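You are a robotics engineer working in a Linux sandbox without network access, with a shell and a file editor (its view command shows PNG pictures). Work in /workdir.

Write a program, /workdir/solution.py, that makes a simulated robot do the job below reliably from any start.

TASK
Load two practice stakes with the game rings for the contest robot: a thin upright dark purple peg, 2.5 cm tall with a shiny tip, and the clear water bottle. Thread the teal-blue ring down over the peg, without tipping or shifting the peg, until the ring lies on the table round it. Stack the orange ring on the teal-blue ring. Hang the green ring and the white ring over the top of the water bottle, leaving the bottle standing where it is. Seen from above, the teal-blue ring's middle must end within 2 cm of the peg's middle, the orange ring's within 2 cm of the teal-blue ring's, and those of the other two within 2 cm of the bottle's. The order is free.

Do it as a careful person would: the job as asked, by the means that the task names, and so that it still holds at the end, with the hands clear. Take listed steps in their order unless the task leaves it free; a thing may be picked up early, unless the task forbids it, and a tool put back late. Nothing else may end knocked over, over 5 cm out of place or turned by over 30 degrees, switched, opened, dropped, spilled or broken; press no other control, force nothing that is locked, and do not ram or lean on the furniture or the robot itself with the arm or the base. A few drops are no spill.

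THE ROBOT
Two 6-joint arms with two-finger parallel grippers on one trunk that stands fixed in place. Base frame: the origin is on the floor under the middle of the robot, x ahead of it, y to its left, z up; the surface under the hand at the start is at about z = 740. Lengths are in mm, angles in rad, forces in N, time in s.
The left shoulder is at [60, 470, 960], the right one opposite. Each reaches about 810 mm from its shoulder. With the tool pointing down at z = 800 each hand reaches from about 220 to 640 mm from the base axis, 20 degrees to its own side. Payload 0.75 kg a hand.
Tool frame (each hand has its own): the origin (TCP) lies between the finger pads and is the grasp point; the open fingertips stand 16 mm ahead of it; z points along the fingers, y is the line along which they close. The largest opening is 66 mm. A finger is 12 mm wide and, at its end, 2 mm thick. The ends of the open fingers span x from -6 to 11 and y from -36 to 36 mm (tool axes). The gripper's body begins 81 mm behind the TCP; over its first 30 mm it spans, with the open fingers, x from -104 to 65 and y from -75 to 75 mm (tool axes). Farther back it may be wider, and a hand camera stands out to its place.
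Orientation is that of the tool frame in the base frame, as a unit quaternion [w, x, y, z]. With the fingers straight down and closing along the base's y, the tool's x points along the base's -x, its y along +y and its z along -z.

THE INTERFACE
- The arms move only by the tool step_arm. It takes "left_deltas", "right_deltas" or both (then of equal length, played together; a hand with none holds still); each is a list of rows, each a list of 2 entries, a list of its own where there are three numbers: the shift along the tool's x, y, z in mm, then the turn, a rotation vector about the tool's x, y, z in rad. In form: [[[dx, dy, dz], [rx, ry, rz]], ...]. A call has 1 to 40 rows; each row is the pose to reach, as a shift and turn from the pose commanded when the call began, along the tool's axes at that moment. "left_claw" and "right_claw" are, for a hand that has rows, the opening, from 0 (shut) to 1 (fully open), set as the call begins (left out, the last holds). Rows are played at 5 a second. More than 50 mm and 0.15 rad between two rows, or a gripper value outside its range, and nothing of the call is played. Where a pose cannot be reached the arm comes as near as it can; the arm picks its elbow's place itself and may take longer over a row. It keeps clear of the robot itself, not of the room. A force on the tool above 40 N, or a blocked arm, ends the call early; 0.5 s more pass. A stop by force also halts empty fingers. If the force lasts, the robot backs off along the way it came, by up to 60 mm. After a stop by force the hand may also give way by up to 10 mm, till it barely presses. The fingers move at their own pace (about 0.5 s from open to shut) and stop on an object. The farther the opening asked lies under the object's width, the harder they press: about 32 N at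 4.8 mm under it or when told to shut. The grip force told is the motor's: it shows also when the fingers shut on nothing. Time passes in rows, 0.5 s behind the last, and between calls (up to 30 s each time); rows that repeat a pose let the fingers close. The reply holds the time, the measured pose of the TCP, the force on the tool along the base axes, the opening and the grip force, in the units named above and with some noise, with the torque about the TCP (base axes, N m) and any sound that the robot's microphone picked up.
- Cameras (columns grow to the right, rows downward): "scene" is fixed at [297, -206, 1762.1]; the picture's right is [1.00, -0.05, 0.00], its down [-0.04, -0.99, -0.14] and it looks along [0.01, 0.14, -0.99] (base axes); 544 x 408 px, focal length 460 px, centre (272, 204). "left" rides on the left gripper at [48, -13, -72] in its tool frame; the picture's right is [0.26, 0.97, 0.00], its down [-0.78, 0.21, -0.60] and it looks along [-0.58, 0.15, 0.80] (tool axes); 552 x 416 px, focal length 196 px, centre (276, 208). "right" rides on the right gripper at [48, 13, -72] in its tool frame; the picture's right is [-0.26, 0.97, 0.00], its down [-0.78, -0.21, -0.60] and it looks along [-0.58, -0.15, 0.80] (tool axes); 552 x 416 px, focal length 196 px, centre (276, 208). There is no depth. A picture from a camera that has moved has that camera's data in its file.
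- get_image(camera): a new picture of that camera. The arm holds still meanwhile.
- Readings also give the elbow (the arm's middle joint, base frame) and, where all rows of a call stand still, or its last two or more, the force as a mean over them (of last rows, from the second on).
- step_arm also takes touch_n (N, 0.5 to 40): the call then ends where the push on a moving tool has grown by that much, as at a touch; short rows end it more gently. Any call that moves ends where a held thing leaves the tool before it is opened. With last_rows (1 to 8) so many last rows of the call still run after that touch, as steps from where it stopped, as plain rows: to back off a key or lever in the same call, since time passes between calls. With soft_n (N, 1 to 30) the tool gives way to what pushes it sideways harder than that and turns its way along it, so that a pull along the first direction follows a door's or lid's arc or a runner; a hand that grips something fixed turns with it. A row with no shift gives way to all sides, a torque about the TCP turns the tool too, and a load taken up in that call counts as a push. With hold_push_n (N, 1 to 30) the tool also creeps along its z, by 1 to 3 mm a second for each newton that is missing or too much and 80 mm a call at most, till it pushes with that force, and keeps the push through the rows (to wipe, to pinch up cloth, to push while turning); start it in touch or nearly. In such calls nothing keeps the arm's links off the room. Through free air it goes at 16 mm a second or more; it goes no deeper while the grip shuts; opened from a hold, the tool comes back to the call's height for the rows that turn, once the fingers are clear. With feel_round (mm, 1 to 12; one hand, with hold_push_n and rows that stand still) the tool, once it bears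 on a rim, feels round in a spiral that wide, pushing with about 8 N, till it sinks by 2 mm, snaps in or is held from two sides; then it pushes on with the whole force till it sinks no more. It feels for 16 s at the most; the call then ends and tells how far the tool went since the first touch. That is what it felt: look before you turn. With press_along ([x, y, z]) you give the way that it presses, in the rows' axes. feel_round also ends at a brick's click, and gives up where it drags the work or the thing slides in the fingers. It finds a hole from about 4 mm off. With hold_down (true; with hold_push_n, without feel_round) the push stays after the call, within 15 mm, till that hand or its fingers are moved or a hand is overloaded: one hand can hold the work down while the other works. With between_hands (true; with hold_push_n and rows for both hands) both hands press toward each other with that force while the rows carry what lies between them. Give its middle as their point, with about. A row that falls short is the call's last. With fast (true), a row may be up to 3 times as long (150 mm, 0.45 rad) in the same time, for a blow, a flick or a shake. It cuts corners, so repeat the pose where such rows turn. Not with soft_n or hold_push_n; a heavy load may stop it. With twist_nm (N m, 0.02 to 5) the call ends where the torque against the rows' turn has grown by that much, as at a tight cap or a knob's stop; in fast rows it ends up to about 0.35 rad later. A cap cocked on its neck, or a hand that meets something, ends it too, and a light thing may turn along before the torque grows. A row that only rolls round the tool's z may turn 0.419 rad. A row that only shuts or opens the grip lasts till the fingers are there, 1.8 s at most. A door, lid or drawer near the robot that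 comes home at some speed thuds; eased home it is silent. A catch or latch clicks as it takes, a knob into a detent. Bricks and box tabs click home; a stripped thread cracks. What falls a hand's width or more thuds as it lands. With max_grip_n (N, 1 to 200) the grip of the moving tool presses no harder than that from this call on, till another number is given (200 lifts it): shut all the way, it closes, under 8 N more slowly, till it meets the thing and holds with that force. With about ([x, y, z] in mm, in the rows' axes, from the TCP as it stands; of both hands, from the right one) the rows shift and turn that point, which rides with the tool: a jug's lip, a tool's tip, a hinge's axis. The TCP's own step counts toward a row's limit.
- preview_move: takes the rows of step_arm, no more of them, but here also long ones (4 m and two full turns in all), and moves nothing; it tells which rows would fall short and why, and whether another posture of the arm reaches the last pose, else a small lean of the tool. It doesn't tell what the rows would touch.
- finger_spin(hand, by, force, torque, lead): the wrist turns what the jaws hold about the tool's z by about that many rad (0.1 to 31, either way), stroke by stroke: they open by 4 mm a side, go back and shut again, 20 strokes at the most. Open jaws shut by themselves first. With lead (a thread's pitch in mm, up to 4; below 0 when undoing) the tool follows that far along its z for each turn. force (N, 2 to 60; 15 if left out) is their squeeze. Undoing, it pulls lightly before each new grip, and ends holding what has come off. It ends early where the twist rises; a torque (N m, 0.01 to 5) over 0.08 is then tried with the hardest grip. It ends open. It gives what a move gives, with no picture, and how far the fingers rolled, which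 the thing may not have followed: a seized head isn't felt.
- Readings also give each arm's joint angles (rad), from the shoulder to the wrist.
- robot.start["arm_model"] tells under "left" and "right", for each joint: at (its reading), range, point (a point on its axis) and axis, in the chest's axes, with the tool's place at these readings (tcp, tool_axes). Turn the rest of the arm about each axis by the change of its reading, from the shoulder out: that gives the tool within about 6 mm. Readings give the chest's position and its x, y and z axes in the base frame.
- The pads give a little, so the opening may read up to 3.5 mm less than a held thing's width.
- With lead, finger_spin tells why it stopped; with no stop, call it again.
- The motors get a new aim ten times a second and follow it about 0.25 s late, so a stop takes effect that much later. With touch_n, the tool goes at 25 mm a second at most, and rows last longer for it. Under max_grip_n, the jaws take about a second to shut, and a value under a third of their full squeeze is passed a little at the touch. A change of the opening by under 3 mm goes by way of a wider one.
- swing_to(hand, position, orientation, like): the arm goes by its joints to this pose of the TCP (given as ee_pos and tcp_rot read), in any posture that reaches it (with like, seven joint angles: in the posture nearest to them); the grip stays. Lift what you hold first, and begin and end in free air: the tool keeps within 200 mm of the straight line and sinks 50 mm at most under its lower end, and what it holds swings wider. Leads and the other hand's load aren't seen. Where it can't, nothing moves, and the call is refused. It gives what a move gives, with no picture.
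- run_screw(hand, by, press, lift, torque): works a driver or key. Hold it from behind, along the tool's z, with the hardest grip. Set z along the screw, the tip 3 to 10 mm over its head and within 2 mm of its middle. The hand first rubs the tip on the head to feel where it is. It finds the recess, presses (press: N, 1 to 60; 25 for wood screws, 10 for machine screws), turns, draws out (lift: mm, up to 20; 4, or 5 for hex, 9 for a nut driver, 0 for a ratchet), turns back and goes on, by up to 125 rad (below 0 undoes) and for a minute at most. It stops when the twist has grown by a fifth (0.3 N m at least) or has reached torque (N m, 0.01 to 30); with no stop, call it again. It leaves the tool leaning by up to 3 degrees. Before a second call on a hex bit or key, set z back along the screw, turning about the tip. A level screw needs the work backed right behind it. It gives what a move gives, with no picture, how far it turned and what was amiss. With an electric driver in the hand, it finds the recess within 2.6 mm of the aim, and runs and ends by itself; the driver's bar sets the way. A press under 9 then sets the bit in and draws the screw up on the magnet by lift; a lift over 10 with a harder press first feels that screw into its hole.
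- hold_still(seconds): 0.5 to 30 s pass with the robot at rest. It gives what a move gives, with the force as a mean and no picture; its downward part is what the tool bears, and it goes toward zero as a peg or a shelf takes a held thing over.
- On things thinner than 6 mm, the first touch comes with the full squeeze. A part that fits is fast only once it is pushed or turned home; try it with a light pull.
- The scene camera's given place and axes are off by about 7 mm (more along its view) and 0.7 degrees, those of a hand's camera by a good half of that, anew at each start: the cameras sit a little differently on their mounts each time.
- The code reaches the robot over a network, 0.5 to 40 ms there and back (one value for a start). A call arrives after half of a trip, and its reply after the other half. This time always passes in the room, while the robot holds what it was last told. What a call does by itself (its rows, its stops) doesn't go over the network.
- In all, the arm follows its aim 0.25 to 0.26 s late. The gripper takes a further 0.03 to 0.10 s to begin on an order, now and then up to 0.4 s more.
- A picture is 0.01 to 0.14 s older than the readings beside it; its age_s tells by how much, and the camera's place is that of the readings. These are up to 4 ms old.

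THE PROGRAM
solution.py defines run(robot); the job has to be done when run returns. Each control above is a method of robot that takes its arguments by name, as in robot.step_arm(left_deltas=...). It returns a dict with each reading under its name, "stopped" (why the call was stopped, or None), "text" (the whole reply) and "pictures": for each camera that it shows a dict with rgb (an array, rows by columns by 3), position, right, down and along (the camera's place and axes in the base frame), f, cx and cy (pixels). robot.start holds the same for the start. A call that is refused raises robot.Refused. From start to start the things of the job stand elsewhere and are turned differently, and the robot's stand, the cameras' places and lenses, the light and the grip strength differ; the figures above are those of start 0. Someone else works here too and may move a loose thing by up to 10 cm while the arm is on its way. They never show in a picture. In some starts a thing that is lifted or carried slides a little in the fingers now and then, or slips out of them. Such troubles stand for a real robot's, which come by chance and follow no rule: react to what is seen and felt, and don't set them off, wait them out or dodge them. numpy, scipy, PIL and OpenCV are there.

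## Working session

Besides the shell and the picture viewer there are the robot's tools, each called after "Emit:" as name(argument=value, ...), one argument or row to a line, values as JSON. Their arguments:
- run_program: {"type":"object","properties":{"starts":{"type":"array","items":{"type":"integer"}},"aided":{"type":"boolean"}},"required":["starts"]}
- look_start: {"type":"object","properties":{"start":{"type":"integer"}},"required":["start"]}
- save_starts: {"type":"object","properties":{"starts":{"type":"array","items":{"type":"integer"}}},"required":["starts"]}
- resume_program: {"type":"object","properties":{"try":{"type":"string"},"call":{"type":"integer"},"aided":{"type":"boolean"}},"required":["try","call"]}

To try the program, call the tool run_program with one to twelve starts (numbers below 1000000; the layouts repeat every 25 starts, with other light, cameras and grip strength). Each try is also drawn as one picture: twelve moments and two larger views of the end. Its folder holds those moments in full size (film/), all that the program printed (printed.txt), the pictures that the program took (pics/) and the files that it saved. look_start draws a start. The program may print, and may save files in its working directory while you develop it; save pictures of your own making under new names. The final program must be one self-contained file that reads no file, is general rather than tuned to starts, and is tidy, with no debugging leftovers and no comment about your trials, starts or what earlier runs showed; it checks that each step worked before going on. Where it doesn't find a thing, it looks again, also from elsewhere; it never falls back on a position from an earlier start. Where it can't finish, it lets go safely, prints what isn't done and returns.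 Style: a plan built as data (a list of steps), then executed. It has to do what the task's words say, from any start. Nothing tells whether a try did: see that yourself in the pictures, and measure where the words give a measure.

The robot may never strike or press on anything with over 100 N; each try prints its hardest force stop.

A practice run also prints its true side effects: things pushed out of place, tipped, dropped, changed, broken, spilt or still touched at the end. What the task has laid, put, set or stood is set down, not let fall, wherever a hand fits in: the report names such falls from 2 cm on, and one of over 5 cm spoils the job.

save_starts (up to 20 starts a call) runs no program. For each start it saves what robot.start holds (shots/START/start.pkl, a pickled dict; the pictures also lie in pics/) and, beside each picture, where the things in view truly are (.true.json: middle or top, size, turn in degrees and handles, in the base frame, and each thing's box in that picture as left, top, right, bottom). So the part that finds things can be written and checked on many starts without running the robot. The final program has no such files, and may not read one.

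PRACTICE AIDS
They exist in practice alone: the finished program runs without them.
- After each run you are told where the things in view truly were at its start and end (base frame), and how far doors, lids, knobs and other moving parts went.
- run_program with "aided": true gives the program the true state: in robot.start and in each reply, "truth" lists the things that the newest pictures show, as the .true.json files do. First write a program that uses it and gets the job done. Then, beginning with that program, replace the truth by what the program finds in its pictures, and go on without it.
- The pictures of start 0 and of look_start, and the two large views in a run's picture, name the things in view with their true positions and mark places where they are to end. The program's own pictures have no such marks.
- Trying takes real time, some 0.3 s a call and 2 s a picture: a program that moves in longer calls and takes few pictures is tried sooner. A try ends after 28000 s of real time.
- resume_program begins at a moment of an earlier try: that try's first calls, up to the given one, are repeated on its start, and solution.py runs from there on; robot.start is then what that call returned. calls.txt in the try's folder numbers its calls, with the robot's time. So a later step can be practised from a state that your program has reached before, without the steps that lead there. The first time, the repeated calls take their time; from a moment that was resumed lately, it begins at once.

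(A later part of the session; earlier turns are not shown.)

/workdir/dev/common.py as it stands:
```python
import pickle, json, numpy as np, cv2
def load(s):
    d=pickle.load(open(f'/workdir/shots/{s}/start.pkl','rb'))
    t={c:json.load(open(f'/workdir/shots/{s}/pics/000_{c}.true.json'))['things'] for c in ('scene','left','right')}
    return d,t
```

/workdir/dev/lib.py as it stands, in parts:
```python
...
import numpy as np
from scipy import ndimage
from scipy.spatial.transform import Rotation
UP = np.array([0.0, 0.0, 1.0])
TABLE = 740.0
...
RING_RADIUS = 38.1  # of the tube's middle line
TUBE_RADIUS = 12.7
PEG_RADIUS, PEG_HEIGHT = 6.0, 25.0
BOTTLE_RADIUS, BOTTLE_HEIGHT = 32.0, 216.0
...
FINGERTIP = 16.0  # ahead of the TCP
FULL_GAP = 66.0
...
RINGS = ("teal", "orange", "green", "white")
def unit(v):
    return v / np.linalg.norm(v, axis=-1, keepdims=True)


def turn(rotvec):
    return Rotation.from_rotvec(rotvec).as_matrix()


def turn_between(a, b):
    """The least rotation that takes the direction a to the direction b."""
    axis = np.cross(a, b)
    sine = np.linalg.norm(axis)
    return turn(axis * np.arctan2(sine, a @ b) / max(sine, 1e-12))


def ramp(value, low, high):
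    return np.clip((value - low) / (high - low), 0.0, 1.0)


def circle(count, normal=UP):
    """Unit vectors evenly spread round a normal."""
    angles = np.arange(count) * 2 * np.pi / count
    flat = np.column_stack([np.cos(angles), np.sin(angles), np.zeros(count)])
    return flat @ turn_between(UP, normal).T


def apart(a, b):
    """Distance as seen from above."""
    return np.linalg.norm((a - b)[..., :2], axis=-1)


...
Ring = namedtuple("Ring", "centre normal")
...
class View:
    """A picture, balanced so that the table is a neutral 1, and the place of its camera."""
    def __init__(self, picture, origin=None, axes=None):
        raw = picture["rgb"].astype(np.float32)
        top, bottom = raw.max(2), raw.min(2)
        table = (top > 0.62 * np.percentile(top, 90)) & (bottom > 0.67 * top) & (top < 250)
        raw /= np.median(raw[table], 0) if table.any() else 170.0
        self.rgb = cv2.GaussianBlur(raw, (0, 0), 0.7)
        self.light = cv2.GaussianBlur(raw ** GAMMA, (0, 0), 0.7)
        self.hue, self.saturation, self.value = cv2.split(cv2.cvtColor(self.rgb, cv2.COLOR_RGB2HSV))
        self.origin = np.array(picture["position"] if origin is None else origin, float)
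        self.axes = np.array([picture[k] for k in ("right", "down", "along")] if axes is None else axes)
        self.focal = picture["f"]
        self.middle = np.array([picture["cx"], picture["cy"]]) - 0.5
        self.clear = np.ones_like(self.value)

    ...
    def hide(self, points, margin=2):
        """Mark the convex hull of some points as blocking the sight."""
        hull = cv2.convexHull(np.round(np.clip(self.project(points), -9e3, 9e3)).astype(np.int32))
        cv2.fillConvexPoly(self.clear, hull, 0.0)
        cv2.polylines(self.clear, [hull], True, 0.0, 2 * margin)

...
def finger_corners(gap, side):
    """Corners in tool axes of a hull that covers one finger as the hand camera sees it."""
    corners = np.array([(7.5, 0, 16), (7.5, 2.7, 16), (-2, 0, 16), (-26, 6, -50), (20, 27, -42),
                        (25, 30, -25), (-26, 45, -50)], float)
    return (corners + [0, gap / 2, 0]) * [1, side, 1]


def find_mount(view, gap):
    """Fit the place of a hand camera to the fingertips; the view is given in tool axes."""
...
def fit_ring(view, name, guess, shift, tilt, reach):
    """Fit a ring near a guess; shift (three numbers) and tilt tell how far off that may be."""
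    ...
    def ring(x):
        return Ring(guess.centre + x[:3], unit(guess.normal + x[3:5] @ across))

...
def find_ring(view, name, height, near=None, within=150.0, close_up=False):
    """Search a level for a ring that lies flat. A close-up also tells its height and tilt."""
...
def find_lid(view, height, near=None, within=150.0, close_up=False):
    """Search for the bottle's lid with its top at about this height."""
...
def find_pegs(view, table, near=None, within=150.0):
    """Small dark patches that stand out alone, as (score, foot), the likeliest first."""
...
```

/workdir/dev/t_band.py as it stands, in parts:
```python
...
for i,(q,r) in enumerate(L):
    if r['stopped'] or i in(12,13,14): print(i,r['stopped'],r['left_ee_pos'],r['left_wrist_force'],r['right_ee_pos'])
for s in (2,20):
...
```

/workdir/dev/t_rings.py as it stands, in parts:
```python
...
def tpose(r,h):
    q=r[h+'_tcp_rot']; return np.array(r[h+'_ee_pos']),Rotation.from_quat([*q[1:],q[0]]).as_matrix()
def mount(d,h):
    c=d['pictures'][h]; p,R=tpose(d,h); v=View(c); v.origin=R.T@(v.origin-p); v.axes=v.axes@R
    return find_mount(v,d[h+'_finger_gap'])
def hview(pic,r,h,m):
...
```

View /workdir/dev/h.png

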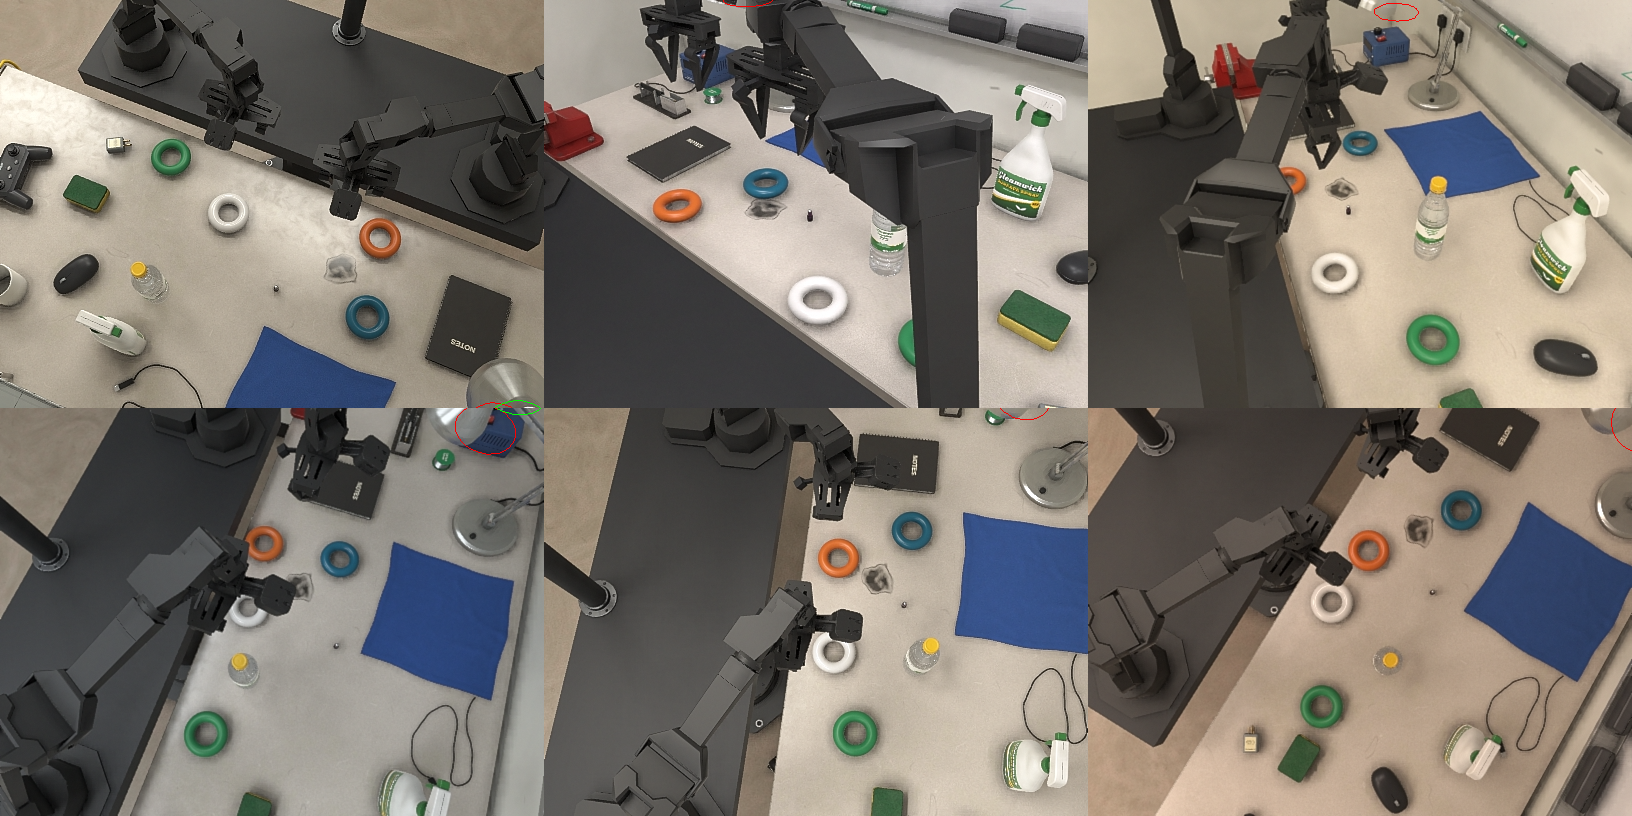

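```bash
cd /workdir/dev; cat > p2_arm.py <<'E'


# ------------------------------------------------------------------------------ moving

Pose = namedtuple("Pose", "position axes")


class Trouble(Exception):
    """A part of the job did not work as meant."""


def about(axis, angles):
    """Rotations about a coordinate axis, one for each angle."""
    return turn(np.reshape(angles, (-1, 1)) * np.eye(3)[axis])


def eased(count):
    """Shares of a way that start and end gently."""
    time = np.arange(1, count + 1) / count
    return 0.3 * time + 0.7 * time ** 2 * (3 - 2 * time)


class Arm:
    """One arm: its geometry, its readings, its gripper and its camera.

    Joints are listed as turret, shoulder, elbow, forearm roll, wrist bend and hand roll.
    """

    def __init__(self, robot, name, readings):
        self.robot, self.name, self.readings = robot, name, readings
        self.side = 1 if name == "right" else -1  # the side of the tool's y that has the camera
        model = robot.start["arm_model"][name]
        points = np.array(model["point"])
        upper = points[3] - points[1]
        self.shoulder = points[1] + robot.start["chest position"]
        self.upper = np.linalg.norm(upper)
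        self.crank = np.arcsin(np.linalg.norm(upper[:2]) / self.upper) * np.sign(upper[0]) - model["at"][1]
        self.forearm = np.linalg.norm(points[5] - points[3])
        self.hand = np.linalg.norm(model["tcp"] - points[5])
        self.limits = np.delete(np.array(model["range"]), 2, 0)
        self.limits[4, 0] = 0.15  # never through the straight wrist
        self.slack = np.zeros(6)  # how far the command is ahead of each joint
        self.twist = np.eye(3)  # from the tool's axes as read to its true axes
        self.held = None  # the ring in the fingers, in tool axes
        picture = robot.start["pictures"][name]
        position, axes = self.pose
        self.given_mount = ((picture["position"] - position) @ axes,
                            np.array([picture[k] for k in ("right", "down", "along")]) @ axes)
        self.mount, self.mount_share = self.given_mount, 0.0
        self.calibrate(picture)

    @property
    def pose(self):
        w, x, y, z = self.readings[self.name + "_tcp_rot"]
        axes = Rotation.from_quat([x, y, z, w]).as_matrix()
        return Pose(np.array(self.readings[self.name + "_ee_pos"]), axes @ self.twist)

    @property
    def gap(self):
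        return self.readings[self.name + "_finger_gap"]

    @property
    def joints(self):
        return self.inverse(self.pose)[0][0]

    def forward(self, joints):
        """Tool poses and elbow places for rows of joint angles."""
        turret, shoulder, elbow, roll, bend, spin = np.atleast_2d(joints).T
        upper = about(2, turret) @ about(1, shoulder + self.crank)
        forearm = about(2, turret) @ about(1, shoulder + elbow)
        axes = forearm @ about(2, roll) @ about(1, bend) @ about(2, spin)
        elbows = self.shoulder + self.upper * upper[:, :, 2]
        positions = elbows + self.forearm * forearm[:, :, 2] + self.hand * axes[:, :, 2]
        return Pose(positions, axes @ self.twist), elbows

    def inverse(self, poses):
        """Joint angles for tool poses, and the angle left to the nearest limit (below 0: out of reach)."""
        axes = poses.axes.reshape(-1, 3, 3) @ self.twist.T
        wrists = poses.position.reshape(-1, 3) - self.hand * axes[:, :, 2] - self.shoulder
        turret = np.arctan2(wrists[:, 1], wrists[:, 0])
        stretch = np.linalg.norm(wrists, axis=1)
        slope = np.arccos(wrists[:, 2] / stretch)

        def corner(near, far):
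            return np.arccos(np.clip((near ** 2 + stretch ** 2 - far ** 2) / (2 * near * stretch), -1, 1))

        shoulder = slope - corner(self.upper, self.forearm) - self.crank
        forearm = slope + corner(self.forearm, self.upper)
        rest = np.swapaxes(about(2, turret) @ about(1, forearm), 1, 2) @ axes
        joints = np.column_stack([turret, shoulder, forearm - shoulder,
                                  np.arctan2(rest[:, 1, 2], rest[:, 0, 2]),
                                  np.arccos(np.clip(rest[:, 2, 2], -1, 1)),
                                  np.arctan2(rest[:, 2, 1], -rest[:, 2, 0])])
        room = np.minimum(joints - self.limits[:, 0], self.limits[:, 1] - joints).min(1)
        return joints, np.minimum(room, (self.upper + self.forearm - 4 - stretch) / 100)

    def line(self, begin, end, pace):
        """Joint rows along a straight line, or None where it leaves the arm's reach."""
        rotvec = Rotation.from_matrix(end.axes @ begin.axes.T).as_rotvec()
        way = end.position - begin.position
        rows = max(np.linalg.norm(way) / pace, np.linalg.norm(rotvec) / 0.07)
        shares = eased(int(rows) + 1)[:, None]
        joints, room = self.inverse(Pose(begin.position + shares * way, turn(shares * rotvec) @ begin.axes))
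        jump = np.abs(np.diff(joints, axis=0)).max(initial=0.0)
        return joints if room.min() > 0 and jump < 1.0 else None

    def swing(self, begin, end, pace):
        """Joint rows between two postures."""
        poses, _ = self.forward(begin + np.linspace(0, 1, 12)[:, None] * (end - begin))
        length = np.linalg.norm(np.diff(poses.position, axis=0), axis=1).sum()
        angle = Rotation.from_matrix(poses.axes[1:] @ np.swapaxes(poses.axes[:-1], 1, 2)).magnitude().sum()
        return begin + eased(int(max(length / pace, angle / 0.07)) + 1)[:, None] * (end - begin)

    def step(self, rows, **options):
        reply = self.robot.step_arm(**{self.name + "_deltas": rows}, **options)
        self.readings.update(reply)
        if reply["stopped"]:
            self.slack[:] = 0
            raise Trouble(f"the {self.name} hand was {reply['stopped']}")

    def follow(self, path):
        """Move along joint rows, leading each joint by the play that its friction causes."""
        while len(path):
            begin = before = self.joints
            slack = self.slack
            base = Pose(*(part[0] for part in self.forward(begin + slack)[0]))
            last, rows = base, []
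            while len(path) and len(rows) < 30:
                goal, path = path[0], path[1:]
                reach = apart(self.forward(goal)[0].position[0], self.shoulder)
                play = np.array([0.0025, 4e-5 * reach, 0.006, 0.003, 0.004, 0.004])
                slack = np.clip(slack + 12 * (goal - before), -play, play)
                before = goal
                aim = Pose(*(part[0] for part in self.forward(goal + slack)[0]))
                rows += self.rows_between(base, last, aim)
                last = aim
            self.step(rows[:38] + rows[-1:] * (0 if len(path) else 2))
            now = self.joints
            sliding = (np.abs(slack) > 0.99 * play) & ((now - begin) * np.sign(slack) > 0.003)
            self.slack = np.where(sliding, slack, np.clip(slack + before - now, -play, play))

    def rows_between(self, base, begin, end):
        """Rows from one aim to the next, as shifts and turns from a base pose in its read axes."""
        frame = base.axes @ self.twist.T
        way = end.position - begin.position
        rotvec = Rotation.from_matrix(end.axes @ begin.axes.T).as_rotvec()
        count = int(max(np.linalg.norm(way) / 45, np.linalg.norm(rotvec) / 0.14)) + 1
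        rows = []
        for share in np.arange(1, count + 1) / count:
            shift = (begin.position + share * way - base.position) @ frame
            turned = Rotation.from_matrix(turn(share * rotvec) @ begin.axes @ base.axes.T).as_rotvec()
            rows.append([shift.tolist(), (turned @ frame).tolist()])
        return rows

    def move(self, goal, pace=12.0, within=None):
        """Go straight to a pose; with a tolerance, correct until the readings are that close."""
        for _ in range(3):
            path = self.line(self.pose, goal, pace)
            if path is None:
                raise Trouble(f"the {self.name} hand cannot reach {np.round(goal.position)}")
            self.follow(path)
            trace(" move", self.name, goal.position, "err", self.pose.position - goal.position, self.readings[self.name + "_wrist_force"])  #DBG
            if within is None or np.linalg.norm(self.pose.position - goal.position) < within:
                return

    def set_gap(self, gap):
        self.step([[[0.0] * 3, [0.0] * 3]] * 4, **{self.name + "_claw": gap / FULL_GAP})

    def calibrate(self, picture):
        """Locate the camera against the fingertips, and keep the best fit so far."""
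        fit = find_mount(View(picture, *self.given_mount), self.gap)
        if fit.share > max(self.mount_share, 0.5):
            self.mount, self.mount_share = fit.value, fit.share
        trace(" mount", self.name, fit.share, fit.value[0])  #DBG

    def snap(self):
        return self.robot.get_image(camera=self.name)["pictures"][self.name]

    def view(self, picture):
        """The hand camera's picture with its place in the base frame and the fingers masked."""
        position, axes = self.pose
        view = View(picture, position + axes @ self.mount[0], self.mount[1] @ axes.T)
        for side in (-1, 1):
            view.hide(position + finger_corners(self.gap, side) @ axes.T)
        return view

    def level(self, ring):
        """Take a ring that lies flat as the true level; returns the ring as it is then seen."""
        position, axes = self.pose
        correction = turn_between(ring.normal, UP)
        self.twist = self.twist @ axes.T @ correction @ axes
        return Ring(position + correction @ (ring.centre - position), UP)

    def in_tool(self, ring):
        position, axes = self.pose
        return Ring((ring.centre - position) @ axes, ring.normal @ axes)

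    def in_base(self, ring):
        position, axes = self.pose
        return Ring(position + axes @ ring.centre, axes @ ring.normal)

    def make_grip(self, lean, tip):
        """Where a ring sits in tool axes when the hand leans away from its middle and tips sideways."""
        normal = np.array([np.sin(tip) * np.cos(lean), self.side * np.sin(lean), -np.cos(tip) * np.cos(lean)])
        depth = (TUBE_RADIUS - 1 - (TUBE_RADIUS + 2.6) * np.sin(lean) - 5 * abs(np.sin(tip))) / -normal[2]
        return Ring(np.array([2.7, 0, FINGERTIP - depth]) + RING_RADIUS * self.inward(normal), normal)

    def inward(self, normal):
        """In tool axes, the way from the fingers to the middle of a ring with this normal."""
        return unit(self.side * (np.array([0.0, 1.0, 0.0]) - normal[..., 1:2] * normal))

    def pose_for(self, grip, centre, heading):
        """The pose that has a gripped ring level at a place, its middle lying toward the heading."""
        inward = self.inward(grip.normal)
        axes = about(2, heading) @ np.array([inward, np.cross(grip.normal, inward), grip.normal])
        axes = axes if np.ndim(heading) else axes[0]
        return Pose(centre - axes @ grip.centre, axes)

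    def body(self, joints, carried=None):
        """Balls that cover the hand, its load and the forearm: middles for each posture, and radii."""
        balls = [(50, 13 * self.side, -80, 20), (-55, 0, -115, 28), (-88, 0, -112, 34),
                 (0, 0, -140, 38), (0, 0, -200, 45)]
        for side in (-1, 1):
            balls += [(2, 22 * side, 10, 6), (0, 28 * side, -12, 13), (0, 36 * side, -40, 23),
                      (0, 50 * side, -95, 30), (0, 17 * side, -95, 30)]
        if carried is not None:
            balls += [(*point, TUBE_RADIUS) for point in carried.centre + RING_RADIUS * circle(10, carried.normal)]
        balls = np.array(balls, float)
        (positions, axes), elbows = self.forward(joints)
        hand = positions[:, None] + balls[:, :3] @ np.swapaxes(axes, 1, 2)
        shares = np.linspace(0.2, 1.0, 5)[:, None]
        forearm = hand[:, 4:5] + shares * (elbows[:, None] - hand[:, 4:5])
        return np.concatenate([hand, forearm], 1), np.concatenate([balls[:, 3], [38, 38, 38, 45, 50]])
E
cat > build.sh <<'E'
#!/bin/bash
# build.sh [final]: dev build keeps the #DBG lines and records all calls
cd /workdir/dev
cat p[0-9]_*.py dbg.py > lib.py
if [ "$1" = final ]; then cat p[0-9]_*.py | grep -v '#DBG' > ../solution.py; else cp lib.py ../solution.py; fi
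E
cat > dbg.py <<'E'


import pickle
np.set_printoptions(precision=1, suppress=True, linewidth=220)
LOG = []


def trace(*a):
    print(f"[{len(LOG)}]", *[round(float(x), 2) if isinstance(x, (float, np.floating)) else x for x in a])


def true_of(name):
    for kind, kw, r in reversed(LOG):
        if r.get("truth"):
            rings = [t for t in r["truth"] if t["name"] == "game ring"]
            if name in RINGS:
                return (np.array(rings[RINGS.index(name)]["centre"]), rings[RINGS.index(name)]["tilt"]) if len(rings) == 4 else [(t["centre"], t["tilt"]) for t in rings]
            t = [t for t in r["truth"] if t["name"][:3] == {"peg": "ste", "bottle": "lid"}[name]]
            return (np.array(t[0]["centre"]), t[0]["tilt"]) if t else None


class Recorder:
    def __init__(self, robot):
        self.r, self.start, self.Refused = robot, robot.start, robot.Refused

    def __getattr__(self, k):
        def call(**kw):
            r = getattr(self.r, k)(**kw)
            LOG.append((k, kw, r))
            return r
        return call


if "run" in globals():
    _run = run

    def run(robot):
        try:
            _run(Recorder(robot))
        finally:
            pickle.dump((robot.start, LOG), open("log.pkl", "wb"))
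E
cat > p3_room.py <<'E'


# ------------------------------------------------------------------------------ planning

# Boxes that the arms keep out of: their own base plate, the desk lamp's shade, and the tall
# things along the back of the table.
KEEP_OUT = np.array([[[-300, -620, 785], [180, 620, 835]],
                     [[535, 395, 1030], [900, 900, 1500]],
                     [[680, -900, 740], [1200, 900, 1030]]], float)
HEADINGS = np.radians(np.arange(-180, 180, 10.0))
SAFE = 45.0  # clearance beyond which more brings no gain


def raised(pose, up=0.0, back=0.0):
    """A pose shifted upward and backward along its fingers."""
    return Pose(pose.position + up * UP - back * pose.axes[..., 2], pose.axes)


class Room:
    """What is known of the things on the table, and the clearance that they leave."""

    def __init__(self):
        self.places = {}  # a ring's middle, the peg's foot, the top of the bottle's lid
        self.doubts = {}
        self.clutter = None

    def note(self, name, place, doubt):
        """Keep a sighting if it is the surer one or shows that the thing has moved."""
        known = self.places.get(name)
        if known is None or doubt <= self.doubts[name] or apart(place, known) > 2 * doubt + self.doubts[name]:
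            self.places[name], self.doubts[name] = place, doubt

    def forget(self, name):
        self.places.pop(name, None)

    def balls(self, ignore):
        balls = [(0, 0, 0, 0)]
        for name, place in self.places.items():
            if name in ignore:
                continue
            if name == "bottle":
                balls += [(*(place - UP * depth), BOTTLE_RADIUS + 3) for depth in range(65, 200, 25)]
                balls += [(*(place - UP * 12), 21), (*(place - UP * 38), 26)]
            elif name == "peg":
                balls.append((*(place + UP * 12), 18))
            else:
                balls += [(*point, TUBE_RADIUS) for point in place + RING_RADIUS * circle(10)]
        return np.array(balls, float)

    def clearance(self, arm, joints, ignore=(), carried=None, table=True):
        """The least distance between the arm and anything known, for each posture."""
        middles, radii = arm.body(joints, carried)
        balls = self.balls(ignore)
        gaps = (cdist(middles.reshape(-1, 3), balls[:, :3]) - balls[:, 3]).min(1).reshape(middles.shape[:2])
        for low, high in KEEP_OUT:
            beyond = np.maximum(low - middles, middles - high)
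            gaps = np.minimum(gaps, np.linalg.norm(np.maximum(beyond, 0), axis=2) + np.minimum(beyond.max(2), 0))
        if table:
            gaps = np.minimum(gaps, middles[..., 2] - TABLE - 25)
        return (gaps - radii).min(1)

    def costs(self, arm, poses, ignore, carried=None):
        """How unfit each of some working poses is: out of reach, near a limit or near a thing."""
        joints, room = arm.inverse(poses)
        clearance = self.clearance(arm, joints, ignore, carried, table=False)
        cost = 12 * ramp(clearance, SAFE, 0) ** 2 + 4 * ramp(room, 0.3, 0) ** 2 + 0.4 * joints[:, 3] ** 2
        return cost + 100 * (room < 0.03) + 50 * (clearance < 3) + np.maximum(-clearance, 0) + 20 * np.maximum(-room, 0)

    def pick_costs(self, arm, grip, name):
        """Cost of taking a ring from each heading."""
        poses = arm.pose_for(grip, self.places[name], HEADINGS)
        stations = (poses, raised(poses, back=40), raised(poses, up=70, back=40))
        return np.max([self.costs(arm, station, [name]) for station in stations], 0)

    def place_costs(self, arm, grip, centre, above, ignore):
        """Cost of setting a ring down at a place from each heading, coming from some way above."""
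        poses = arm.pose_for(grip, centre, HEADINGS)
        stations = (poses, raised(poses, up=above / 2), raised(poses, up=above))
        return np.max([self.costs(arm, station, ignore) for station in stations], 0)

    def route(self, arm, goal, ignore=()):
        """Joint rows to a posture by the lowest clear way: up, across and down."""
        begin = arm.joints
        ends = [Pose(*(part[0] for part in arm.forward(joints)[0])) for joints in (begin, goal)]
        needed = min(SAFE, self.clearance(arm, np.array([begin, goal]), ignore, arm.held).min() - 3)
        best, best_clearance = None, -np.inf
        for height, pull in ((height, pull) for height in (0, 860, 920, 980, 1050, 1100) for pull in (0, 70, 140)):
            tops = []
            for position, axes in ends:
                inward = unit((arm.shoulder - position) * [1, 1, 0])
                tops.append(Pose(position + max(height - position[2], 0) * UP
                                 + inward * np.clip(apart(position, arm.shoulder) - 380, 0, pull), axes))
            up, down = arm.line(ends[0], tops[0], 20), arm.line(tops[1], ends[1], 20)
            if up is None or down is None:
                continue
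            path = np.vstack([up, arm.swing(up[-1], arm.inverse(tops[1])[0][0], 20), down])
            clearance = self.clearance(arm, path, ignore, arm.held).min()
            if clearance > best_clearance + 1:
                best, best_clearance = path, clearance
            if clearance >= needed:
                break
        trace(" route", arm.name, height, pull, best_clearance, needed)  #DBG
        if best_clearance < min(needed, 5):
            raise Trouble(f"the {arm.name} hand has no clear way")
        return best
E
sed -i 's/^from scipy import ndimage/from scipy.spatial.distance import cdist/' p0_head.py
cat > p4_job.py <<'E'


# ------------------------------------------------------------------------------ the job

Step = namedtuple("Step", "ring stake below")
PICK_GAP = 42.0
PARKED = np.array([0.0, -0.45, 1.75, 0.0, 1.8, 0.0])
PEG_TABLE = None


class Job:
    def __init__(self, robot):
        self.robot = robot
        readings = dict(robot.start)
        self.arms = [Arm(robot, name, readings) for name in ("left", "right")]
        self.room = Room()

    def travel(self, arm, pose, ignore=()):
        joints, room = arm.inverse(pose)
        if room[0] <= 0:
            raise Trouble("reach")
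        arm.follow(self.room.route(arm, joints[0], ignore))
        trace(" travel", arm.name, pose.position, "err", arm.pose.position - pose.position, arm.joints * 10)  #DBG

    def see_held(self, arm, name, view):
        fit = fit_ring(view, name, arm.in_base(arm.held), (8, 8, 8), 0.2, 6.0)
        arm.held = arm.in_tool(fit.value)
        trace(" held", fit.share, fit.count, arm.held.centre, arm.held.normal * 57.3, "true", true_of(name), "est", fit.value.centre, fit.value.normal[:2] * 57.3, "gap", arm.gap)  #DBG
        return fit

    def do(self, arm, name, stake, rest, tip):
        room = self.room
        grip = arm.make_grip(0.35, tip)
        heading = HEADINGS[room.pick_costs(arm, grip, name).argmin()]
        centre = room.places[name]
        arm.set_gap(PICK_GAP)
        self.travel(arm, raised(arm.pose_for(grip, centre, heading), 70, 40))
        for k, back in enumerate((40, 40, 6, 0, None)):
            picture = arm.snap()
            if k == 0:
                arm.calibrate(picture)
            view = arm.view(picture)
            fit = find_ring(view, name, centre[2], centre, close_up=True) if k < 2 else fit_ring(view, name, Ring(centre, UP), (8, 8, 8), 0.05, 5.0)
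            centre = (arm.level(fit.value) if k < 2 else fit.value).centre
            trace(" see", name, fit.share, fit.count, centre, fit.value.normal[:2] * 57.3, "true", true_of(name), "twist", Rotation.from_matrix(arm.twist).as_rotvec() * 57.3, "in tool", arm.in_tool(fit.value).centre - grip.centre)  #DBG
            if back is not None:
                arm.move(raised(arm.pose_for(grip, centre, heading), back=back), 8)
        arm.set_gap(0)
        arm.held = grip
        room.forget(name)
        self.see_held(arm, name, arm.view(arm.snap()))
        arm.move(raised(arm.pose, 70))
        self.see_held(arm, name, arm.view(arm.snap()))
        target = room.places[stake]
        top = target + (PEG_HEIGHT * UP if stake == "peg" else 0)
        heading = HEADINGS[room.place_costs(arm, arm.held, top + rest * UP, 90, [stake] + list(RINGS)).argmin()]
        pose = arm.pose_for(arm.held, top, heading)
        offset = (top - pose.position - pose.axes @ arm.mount[0]) * [1, 1, 0] * 0.9
        self.travel(arm, arm.pose_for(arm.held, top + offset + 80 * UP, heading))
        for k, (aside, up) in enumerate([(1, 35), (0, 30), (0, 22), (0, 5), (0, (5 + rest) / 2), (0, rest), (None, None)]):
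            view = arm.view(arm.snap())
            self.see_held(arm, name, view)
            if stake == "bottle":
                fit = find_lid(view, top[2], top, close_up=True) if k < 2 else None
                top = top if fit is None else fit.value
                trace(" lid", None if fit is None else (fit.share, fit.count), top, true_of("bottle"))  #DBG
            elif k < 2:
                found = find_pegs(view, centre[2] - TUBE_RADIUS, top)
                if name == "teal":
                    top = found[0][1] + PEG_HEIGHT * UP
                else:
                    top = find_ring(view, "teal", centre[2], top, close_up=True).value.centre + 12.3 * UP
                trace(" peg", found[:2], top, true_of("peg"))  #DBG
            if aside is not None:
                arm.move(arm.pose_for(arm.held, top + aside * offset + up * UP, heading), 8, 2.0)
        self.robot.get_image(camera="scene")
        arm.set_gap(32)
        arm.held = None
        arm.snap()
        trace(" released", true_of(name), true_of(stake))  #DBG
        arm.move(raised(arm.pose, back=30), 6)
        arm.move(raised(arm.pose, up=70))
        arm.snap()
        trace(" left", true_of(name), true_of(stake))  #DBG
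        room.places[name] = top + rest * UP


def run(robot):
    job = Job(robot)
    truth = robot.start["truth"]
    job.room.places = {n: np.array(t["centre"]) for n, t in zip(RINGS, [t for t in truth if t["name"] == "game ring"])}
    job.room.places["peg"] = np.array([t for t in truth if t["name"][:4] == "step"][0]["centre"]) - 12 * UP
    job.room.places["bottle"] = np.array([t for t in truth if t["name"] == "lid"][0]["centre"]) + 6 * UP
    left, right = job.arms
    right.follow(job.room.route(right, PARKED))
    job.do(left, "teal", "peg", -12, 0.0)
    job.do(left, "orange", "peg", 13.5, 0.25)
    left.follow(job.room.route(left, PARKED))
    job.do(right, "green", "bottle", -28, 0.0)
    job.do(right, "white", "bottle", -5, 0.25)
    right.follow(job.room.route(right, PARKED))
E
./build.sh; python3 - <<'E'
from t_rings import *
class R: pass
r=R(); r.start=load(7)[0]; j=Job(r)
for a in j.arms:
    print(a.upper,a.crank*10,a.forearm,a.hand,a.joints*10,np.array(r.start[a.name+'_joint angles'])*10,a.forward(a.joints)[0].position-a.pose.position, a.forward(PARKED)[0].position)
    print(len(j.room.route(a,PARKED)), a.make_grip(.35,0))
E
```

```text
[0]  mount left 0.9 [ 47.8 -10.3 -71.5]
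[0]  mount right 0.97 [ 47.9  11.2 -73.7]
305.80689985675605 1.9589137349622527 300.0692420092402 199.7149218260869 [-6.9  0.5 14.5  0.  16.5 -6.9] [ 6.9  0.5  0.  14.5  0.  16.5  6.9] [[-0.  0.  0.]] [[ 280.6  470.  1136.5]]
[0]  route left 0 0 76.9 45.0
16 Ring(centre=array([  2.7, -35.8,  22.2]), normal=array([ 0. , -0.3, -0.9]))
305.82704262376797 1.958201057662396 300.0065832611011 199.8111358258093 [10.6  3.3 10.7  0.  17.5 10.6] [10.6  3.3  0.  10.7  0.  17.6 10.6] [[0. 0. 0.]] [[ 280.5 -470.  1136.4]]
[0]  route right 0 0 244.67 45.0
24 Ring(centre=array([ 2.7, 35.8, 22.2]), normal=array([ 0. ,  0.3, -0.9]))
```

Emit:
run_program(
  starts=[7],
  aided=true,
)

```text
start 7: the program crashed; ended at 79 s after 57 calls; force stops 0; side effects: ring is still touched; picture: runs/005_start7/film.png
truly, at the start (base frame, mm): game ring middle [487.0, 309.0, 753.0], turned -95.0 degrees; side table top [560.0, 20.0, 740.0], turned -90.0 degrees; game ring middle [252.0, 218.0, 753.0], turned 102.0 degrees; game ring middle [420.0, -311.0, 753.0], turned 53.0 degrees; water bottle middle [507.0, -102.0, 846.0], turned -27.0 degrees; game ring middle [287.0, -101.0, 753.0], turned 18.0 degrees; stepped spacer stack middle [373.0, 68.0, 752.0], turned -90.0 degrees; lid middle [507.0, -102.0, 950.0], turned -27.0 degrees; build log middle [400.0, 480.0, 746.0], turned -90.0 degrees
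truly, at the end (base frame, mm): game ring middle [392.0, 74.0, 753.0], turned 13.0 degrees; side table top [560.0, 20.0, 740.0], turned -90.0 degrees; game ring middle [416.0, 18.0, 806.0], turned 178.0 degrees; game ring middle [420.0, -311.0, 753.0], turned 53.0 degrees; water bottle middle [507.0, -102.0, 846.0], turned -27.0 degrees; game ring middle [287.0, -101.0, 753.0], turned 18.0 degrees; stepped spacer stack middle [375.0, 68.0, 752.0], turned -92.0 degrees; microfibre cloth middle [746.0, 189.0, 743.0], its own corners [[581.0, 358.0, 743.0], [578.0, 35.0, 744.0], [901.0, 26.0, 743.0], [903.0, 349.0, 745.0]], 100% lying open; outlet tester middle [296.0, -491.0, 753.0], turned -60.0 degrees; sponge middle [407.0, -470.0, 756.0]; usb lead middle [825.0, -97.0, 742.0]; surface cleaner middle [730.0, -248.0, 875.0], turned -90.0 degrees; surface cleaner trigger middle [730.0, -211.0, 965.0], turned to -0.0 degrees (shut 0.0, open 20.0); build log middle [400.0, 480.0, 746.0], turned -90.0 degrees; lift stick middle [426.0, -713.0, 797.0], turned to -0.0 degrees (shut -24.0, open 24.0)
truly, parts that move: lift stick turns from -24 (shut) to 24 (open) degrees: -0 at the start, -0 to -0 on the way, -0 at the end; surface cleaner trigger turns from 0 (shut) to 20 (open) degrees: -0 at the start, -0 to -0 on the way, -0 at the end
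 [264.6 231.5 753.1] [0.4 0.4] true (array([252., 218., 753.]), 0) twist [ 1.9 -4.4  4. ] in tool [ 2.8 -2.4 42.1]
[44]  move left [315.7 207.2 798.2] err [-1.6  0.8 -0.7] [-2.1, 2.2, 1.9]
[45]  see orange 1.0 90 [263.7 231.7 753.3] [0. 0.] true (array([252., 218., 753.]), 0) twist [ 1.9 -4.4  4. ] in tool [-0.3  1.  39.1]
[46]  move left [305.2 217.6 767.4] err [ 0.6 -1.   0.2] [4.1, -3.3, 5.8]
[47]  see orange 1.0 81 [261.9 230.6 753.4] [0.5 0.4] true (array([252., 218., 753.]), 0) twist [ 1.9 -4.4  4. ] in tool [-0.6 -2.2  6.7]
[48]  move left [301.7 218.4 762.1] err [ 0.3 -1.   0.1] [3.6, -3.5, 4.0]
[49]  see orange 1.0 81 [261.7 230.2 753. ] [0.6 0.7] true (array([252., 218., 753.]), 0) twist [ 1.9 -4.4  4. ] in tool [ 0.5 -0.5  0.6]
[51]  held 1.0 65 [  0.4 -35.3  22.9] [ 14.2 -19.1 -52.1] true (array([253., 218., 753.]), 0) est [262.5 230.2 753.2] [0.6 0.9] gap 26.6
[52]  move left [301.6 217.3 831.9] err [-2.1  1.2 -2.4] [-0.2, 0.0, -8.8]
[53]  held 1.0 65 [  0.4 -35.1  23. ] [ 13.9 -19.  -52.2] true (array([250., 220., 821.]), 1) est [260.5 231.6 820.9] [1.2 0.6] gap 26.6
[53]  route left 0 0 29.89 26.89
[54]  travel left [393.   48.3 854.2] err [ 0.3  1.9 -3.8] [-7.6  9.4  8.3 -3.9 16.  -3.8]
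[55]  held 1.0 64 [  0.4 -35.1  23. ] [ 14.1 -19.  -52.2] true (array([381.,   9., 860.]), 9) est [373.5  14.5 840.8] [ 0.1 -0.8] gap 26.6
[55]  peg [(np.float64(0.16406785388446238), array([425.7,  36.4, 740.3])), (np.float64(0.08047458120083772), array([412.3,  -5.1, 740.3]))] [407.   80.3 752.5] (array([375.,  68., 752.]), 0)
[56]  move left [427.2  60.5 796.6] err [ 0.  -0.9 -0.4] [-14.9, 11.9, 2.9]
[57]  held 1.0 64 [  0.4 -35.2  23. ] [ 14.4 -19.  -52.1] true (array([416.,  18., 806.]), 9) est [407.3  23.6 787.1] [-0.3  0.3] gap 26.6
Traceback (most recent call last):
  File "solution.py", line 871, in run
    _run(Recorder(robot))
    ~~~~^^^^^^^^^^^^^^^^^
  File "solution.py", line 828, in run
    job.do(left, "orange", "peg", 13.5, 0.25)
    ~~~~~~^^^^^^^^^^^^^^^^^^^^^^^^^^^^^^^^^^^
  File "solution.py", line 803, in do
    top = find_ring(view, "teal", centre[2], top, close_up=True).value.centre + 12.3 * UP
          ^^^^^^^^^^^^^^^^^^^^^^^^^^^^^^^^^^^^^^^^^^^^^^^^^^^^^^^^^^^^
AttributeError: 'NoneType' object has no attribute 'value'
```

```bash
cd /workdir; head -58 runs/005_start7/printed.txt | cut -c1-230; cat > dev/sheet.py <<'E'
import sys,glob,cv2,numpy as np
def sheet(run,idx,cols=4,scale=.72,crop=None):
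    ims=[]
    for i in idx:
        f=glob.glob(f'/workdir/runs/{run}/pics/{int(i):03d}_*.png')
        if not f: print('no',i); continue
        im=cv2.imread(f[0])
        im=im[:300,60:492] if crop and 'scene' not in f[0] else im
        im=cv2.resize(im,(int(552*scale),int((383 if crop else 416)*scale)),interpolation=cv2.INTER_AREA)
        cv2.putText(im,str(i),(4,18),0,.6,(0,0,255),2); ims.append(im)
    while len(ims)%cols: ims.append(0*ims[0])
    cv2.imwrite('/workdir/dev/h.png',np.vstack([np.hstack(ims[k:k+cols]) for k in range(0,len(ims),cols)]))
if __name__=='__main__': sheet(sys.argv[1],sys.argv[2:],crop=True)
E
ls runs/005_start7/pics/*.png | xargs -n1 basename | tr '\n' ' '
```

```text
[0]  mount left 0.9 [ 47.8 -10.3 -71.5]
[0]  mount right 0.97 [ 47.9  11.2 -73.7]
[0]  route right 0 0 211.38 45.0
[2]  route left 0 0 81.21 45.0
[4]  travel left [503.3 256.4 869.2] err [ 0.3 -0.3 -0.9] [-5.4  7.8 10.5  2.2 15.9 22.3]
[5]  mount left 0.99 [ 47.8 -10.2 -71.7]
[5]  see teal 0.93 111 [497.2 309.9 758.2] [-2.3 -7. ] true (array([487., 309., 753.]), 0) twist [-5.8 -4.3  1.5] in tool [26.  -1.2 91.2]
[6]  move left [513.5 257.3 804.3] err [ 1.9 -1.2  2.3] [-6.1, 4.1, 4.1]
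[7]  see teal 0.74 70 [498.8 308.7 759.8] [-0.3  0. ] true (array([487., 309., 753.]), 0) twist [-5.6 -4.5  1.7] in tool [-0.5 -0.  40.6]
[8]  move left [515.1 256.1 806. ] err [-2.5  1.1 -1.7] [-21.8, 13.7, 2.8]
[9]  see teal 0.77 75 [498.7 308.5 759.9] [-0.2  0.1] true (array([487., 309., 753.]), 0) twist [-5.6 -4.5  1.7] in tool [ 2.4  1.8 37.9]
[10]  move left [511.  266.9 774.1] err [ 0.   0.8 -2.5] [9.1, -6.4, 3.0]
[11]  see teal 0.56 48 [498.5 308.7 759.4] [0.2 0.3] true (array([487., 309., 753.]), 0) twist [-5.6 -4.5  1.7] in tool [-0.4 -0.2  4. ]
[12]  move left [510.1 269.  767.9] err [ 0.5 -0.4  1.3] [5.8, -4.3, 3.3]
[13]  see teal 0.55 47 [498.3 308.7 759.1] [0.6 0.3] true (array([487., 309., 753.]), 0) twist [-5.6 -4.5  1.7] in tool [-0.5 -0.1  1.7]
[15]  held 0.49 32 [  2.6 -34.8  23.2] [  0.2 -20.  -53.7] true (array([488., 309., 753.]), 0) est [499.1 308.1 759.3] [0.1 0.4] gap 25.1
[16]  move left [510.6 269.  839.1] err [-0.9 -0.2  0.8] [1.4, 0.1, -7.6]
[17]  held 0.23 15 [  3.1 -34.4  22.2] [ -1.9 -20.3 -53.6] true (array([488., 309., 823.]), 1) est [498.8 307.3 830.9] [-1.7  0. ] gap 25.1
[17]  route left 860 0 39.57 38.27
[19]  travel left [394.8  26.9 853.6] err [ 0.7 -1.1  1.3] [-7.7  9.1  8.7 -4.6 14.6  1.7]
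[20]  held 0.45 30 [  2.4 -35.5  24.7] [  0.1 -19.6 -53.8] true (array([371.,  -5., 872.]), 14) est [362.3  -0.  844.4] [-0.8  2.3] gap 25.1
[20]  peg [(np.float64(0.26724147667303116), array([395.9,  85.2, 746.4])), (np.float64(0.06727882169468986), array([433.3, -27.9, 746.4]))] [395.9  85.2 771.4] (array([373.,  68., 752.]), 0)
[21]  move left [419.2  45.1 817.5] err [-0.6  0.3 -1.5] [-24.3, 20.1, 1.8]
[22]  held 0.52 34 [  2.3 -35.4  24.7] [ -0.8 -20.  -53.7] true (array([393.,  15., 831.]), 13) est [384.9  20.7 804.8] [ 0.5 -1.4] gap 25.1
[22]  peg [(np.float64(0.3889231344904961), array([391.8,  86.2, 746.4])), (np.float64(0.12338988548875696), array([420.2,   0.1, 746.4]))] [391.8  86.2 771.4] (array([373.,  68., 752.]), 0)
[23]  move left [425.1 111.6 812.3] err [-0.3 -0.1  1.7] [18.6, -14.3, -6.0]
[24]  held 0.51 35 [  3.2 -35.7  24.8] [  2.  -19.9 -53.7] true (array([402.,  79., 828.]), 13) est [390.8  86.4 803.4] [-1.9  2.9] gap 25.1
[25]  move left [426.6 110.2 804.2] err [-1.1  0.5 -1.1] [-20.3, 15.0, 2.5]
[26]  held 0.59 39 [  3.1 -35.8  24.8] [  1.9 -19.7 -53.8] true (array([401.,  79., 816.]), 13) est [390.8  86.6 792.3] [ 0.3 -0.3] gap 25.1
[27]  move left [426.6 110.2 787.3] err [ 0.5 -0.5  0.7] [2.0, -1.1, 3.3]
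[28]  held 0.45 30 [  3.1 -35.5  24.8] [  1.2 -20.1 -53.7] true (array([403.,  78., 800.]), 13) est [392.5  85.8 777.1] [ 0.2 -0.6] gap 25.1
[29]  move left [426.3 110.4 778.6] err [ 1.2 -0.1  1.1] [4.2, -3.3, 3.4]
[30]  held 0.55 36 [  2.2 -35.4  24.8] [ -0.2 -19.1 -54. ] true (array([404.,  78., 792.]), 13) est [393.6  85.7 768.8] [ 1.4 -0.4] gap 25.1
[31]  move left [425.  111.4 771. ] err [-0.6 -0.9 -0.6] [21.0, -14.7, -7.0]
[32]  held 0.55 36 [  2.2 -35.4  24.9] [ -0.2 -19.  -54.1] true (array([402.,  78., 782.]), 12) est [391.1  85.3 758.7] [0.2 0. ] gap 25.1
[35]  released (array([392.,  74., 753.]), 0) (array([375.,  68., 752.]), 0)
[36]  move left [431.3 116.7 799.6] err [ 0.3  2.3 -1.3] [-4.0, 2.1, -7.2]
[37]  move left [431.6 119.  868.3] err [ 1.2  0.5 -0.7] [-3.1, 1.2, -9.1]
[38]  left (array([392.,  74., 753.]), 0) (array([375.,  68., 752.]), 0)
[39]  route left 0 0 72.47 45.0
[40]  travel left [303.1 193.7 868.1] err [-0.3 -1.7  1. ] [-8.5  5.6 15.1 -0.  16.3  9.2]
[41]  mount left 0.51 [ 57.3 -16.6 -93.7]
[41]  see orange 1.0 119 [265.  228.6 752. ] [-8.2  0.8] true (array([252., 218., 753.]), 0) twist [ 2.2 -4.9  4.2] in tool [  1.5  69.5 100.9]
[42]  move left [316.1 204.3 797.2] err [ 0.8 -0.8  2.4] [2.7, -3.5, 4.9]
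[43]  see orange 1.0 91 [264.6 231.5 753.1] [0.4 0.4] true (array([252., 218., 753.]), 0) twist [ 1.9 -4.4  4. ] in tool [ 2.8 -2.4 42.1]
[44]  move left [315.7 207.2 798.2] err [-1.6  0.8 -0.7] [-2.1, 2.2, 1.9]
[45]  see orange 1.0 90 [263.7 231.7 753.3] [0. 0.] true (array([252., 218., 753.]), 0) twist [ 1.9 -4.4  4. ] in tool [-0.3  1.  39.1]
[46]  move left [305.2 217.6 767.4] err [ 0.6 -1.   0.2] [4.1, -3.3, 5.8]
[47]  see orange 1.0 81 [261.9 230.6 753.4] [0.5 0.4] true (array([252., 218., 753.]), 0) twist [ 1.9 -4.4  4. ] in tool [-0.6 -2.2  6.7]
[48]  move left [301.7 218.4 762.1] err [ 0.3 -1.   0.1] [3.6, -3.5, 4.0]
[49]  see orange 1.0 81 [261.7 230.2 753. ] [0.6 0.7] true (array([252., 218., 753.]), 0) twist [ 1.9 -4.4  4. ] in tool [ 0.5 -0.5  0.6]
[51]  held 1.0 65 [  0.4 -35.3  22.9] [ 14.2 -19.1 -52.1] true (array([253., 218., 753.]), 0) est [262.5 230.2 753.2] [0.6 0.9] gap 26.6
[52]  move left [301.6 217.3 831.9] err [-2.1  1.2 -2.4] [-0.2, 0.0, -8.8]
[53]  held 1.0 65 [  0.4 -35.1  23. ] [ 13.9 -19.  -52.2] true (array([250., 220., 821.]), 1) est [260.5 231.6 820.9] [1.2 0.6] gap 26.6
[53]  route left 0 0 29.89 26.89
[54]  travel left [393.   48.3 854.2] err [ 0.3  1.9 -3.8] [-7.6  9.4  8.3 -3.9 16.  -3.8]
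[55]  held 1.0 64 [  0.4 -35.1  23. ] [ 14.1 -19.  -52.2] true (array([381.,   9., 860.]), 9) est [373.5  14.5 840.8] [ 0.1 -0.8] gap 26.6
[55]  peg [(np.float64(0.16406785388446238), array([425.7,  36.4, 740.3])), (np.float64(0.08047458120083772), array([412.3,  -5.1, 740.3]))] [407.   80.3 752.5] (array([375.,  68., 752.]), 0)
000_left.png 000_right.png 000_scene.png 007_left.png 010_left.png 012_left.png 014_left.png 016_left.png 019_left.png 021_left.png 025_left.png 027_left.png 030_left.png 032_left.png 034_left.png 036_left.png 039_left.png 040_scene.png 042_left.png 046_left.png 050_left.png 052_left.png 054_left.png 057_left.png 059_left.png 061_left.png 064_left.png 067_left.png 069_left.png 
```

```bash
cd /workdir; python3 dev/sheet.py 005_start7 7 10 16 21 25 27 30 32 39 40 42 54 64 67 69 46
```

```text
(no output)
```

View /workdir/dev/h.png

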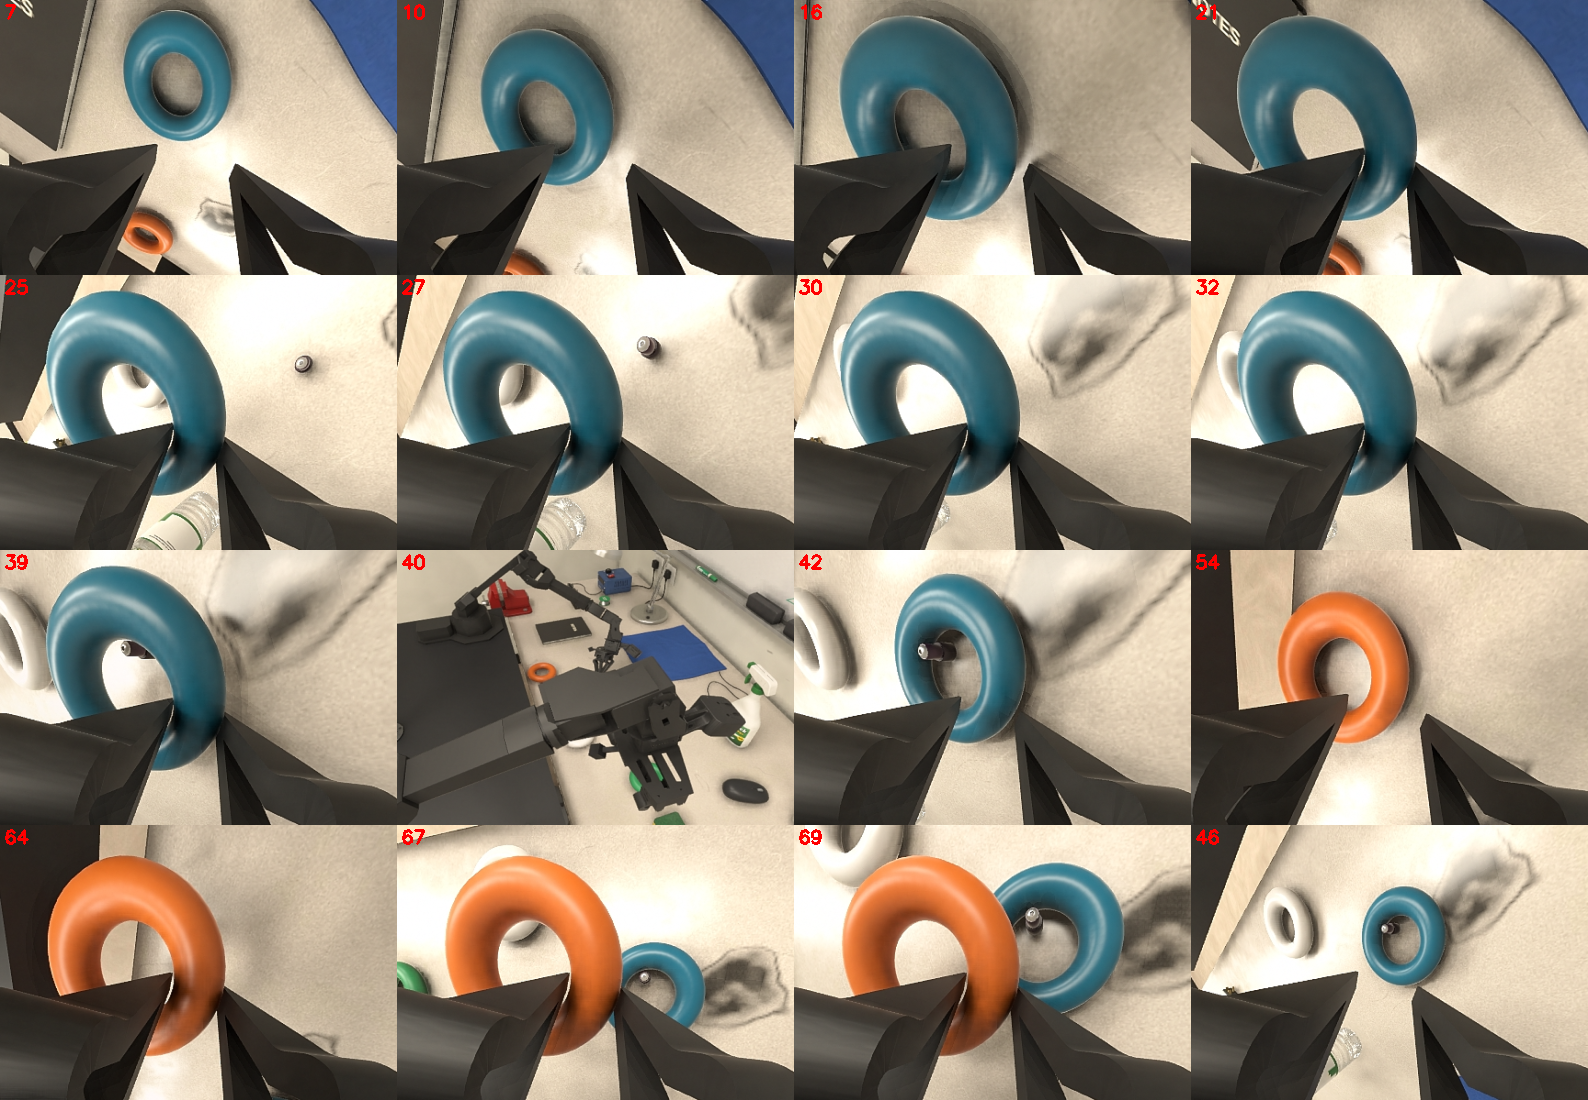

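```bash
cd /workdir/dev; cat p0_head.py p1_vision.py p2_arm.py p3_room.py - dbg.py > ../solution.py <<'E'

def run(robot):
    rng=np.random.default_rng(0)
    readings=dict(robot.start); arms=[Arm(robot,n,readings) for n in('left','right')]; room=Room()
    truth = robot.start["truth"]
    room.places = {n: np.array(t["centre"]) for n, t in zip(RINGS, [t for t in truth if t["name"] == "game ring"])}
    room.places["bottle"] = np.array([t for t in truth if t["name"] == "lid"][0]["centre"]) + 6 * UP
    PARKED = np.array([0.0, -0.45, 1.75, 0.0, 1.8, 0.0])
    arms[1].follow(room.route(arms[1],PARKED))
    for arm,names in zip(arms,(['teal','orange','white'],['white','green'])):
        for name in names:
            n=0
            while n<(5 if arm.name=='left' else 7):
                grip=arm.make_grip(rng.uniform(.1,.45),rng.uniform(-.2,.4))
                pose=raised(arm.pose_for(grip,room.places[name],rng.uniform(-3.14,3.14)),rng.choice([50,120,230]),20)
                q,r=arm.inverse(pose)
                if r[0]<.1 or room.clearance(arm,q)[0]<40 or abs(q[0,3])>1: continue
                try: arm.follow(room.route(arm,q[0]))
                except Trouble as e: print(e); continue
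                arm.snap(); n+=1
        arm.follow(room.route(arm,PARKED))
E
```

```text
(no output)
```

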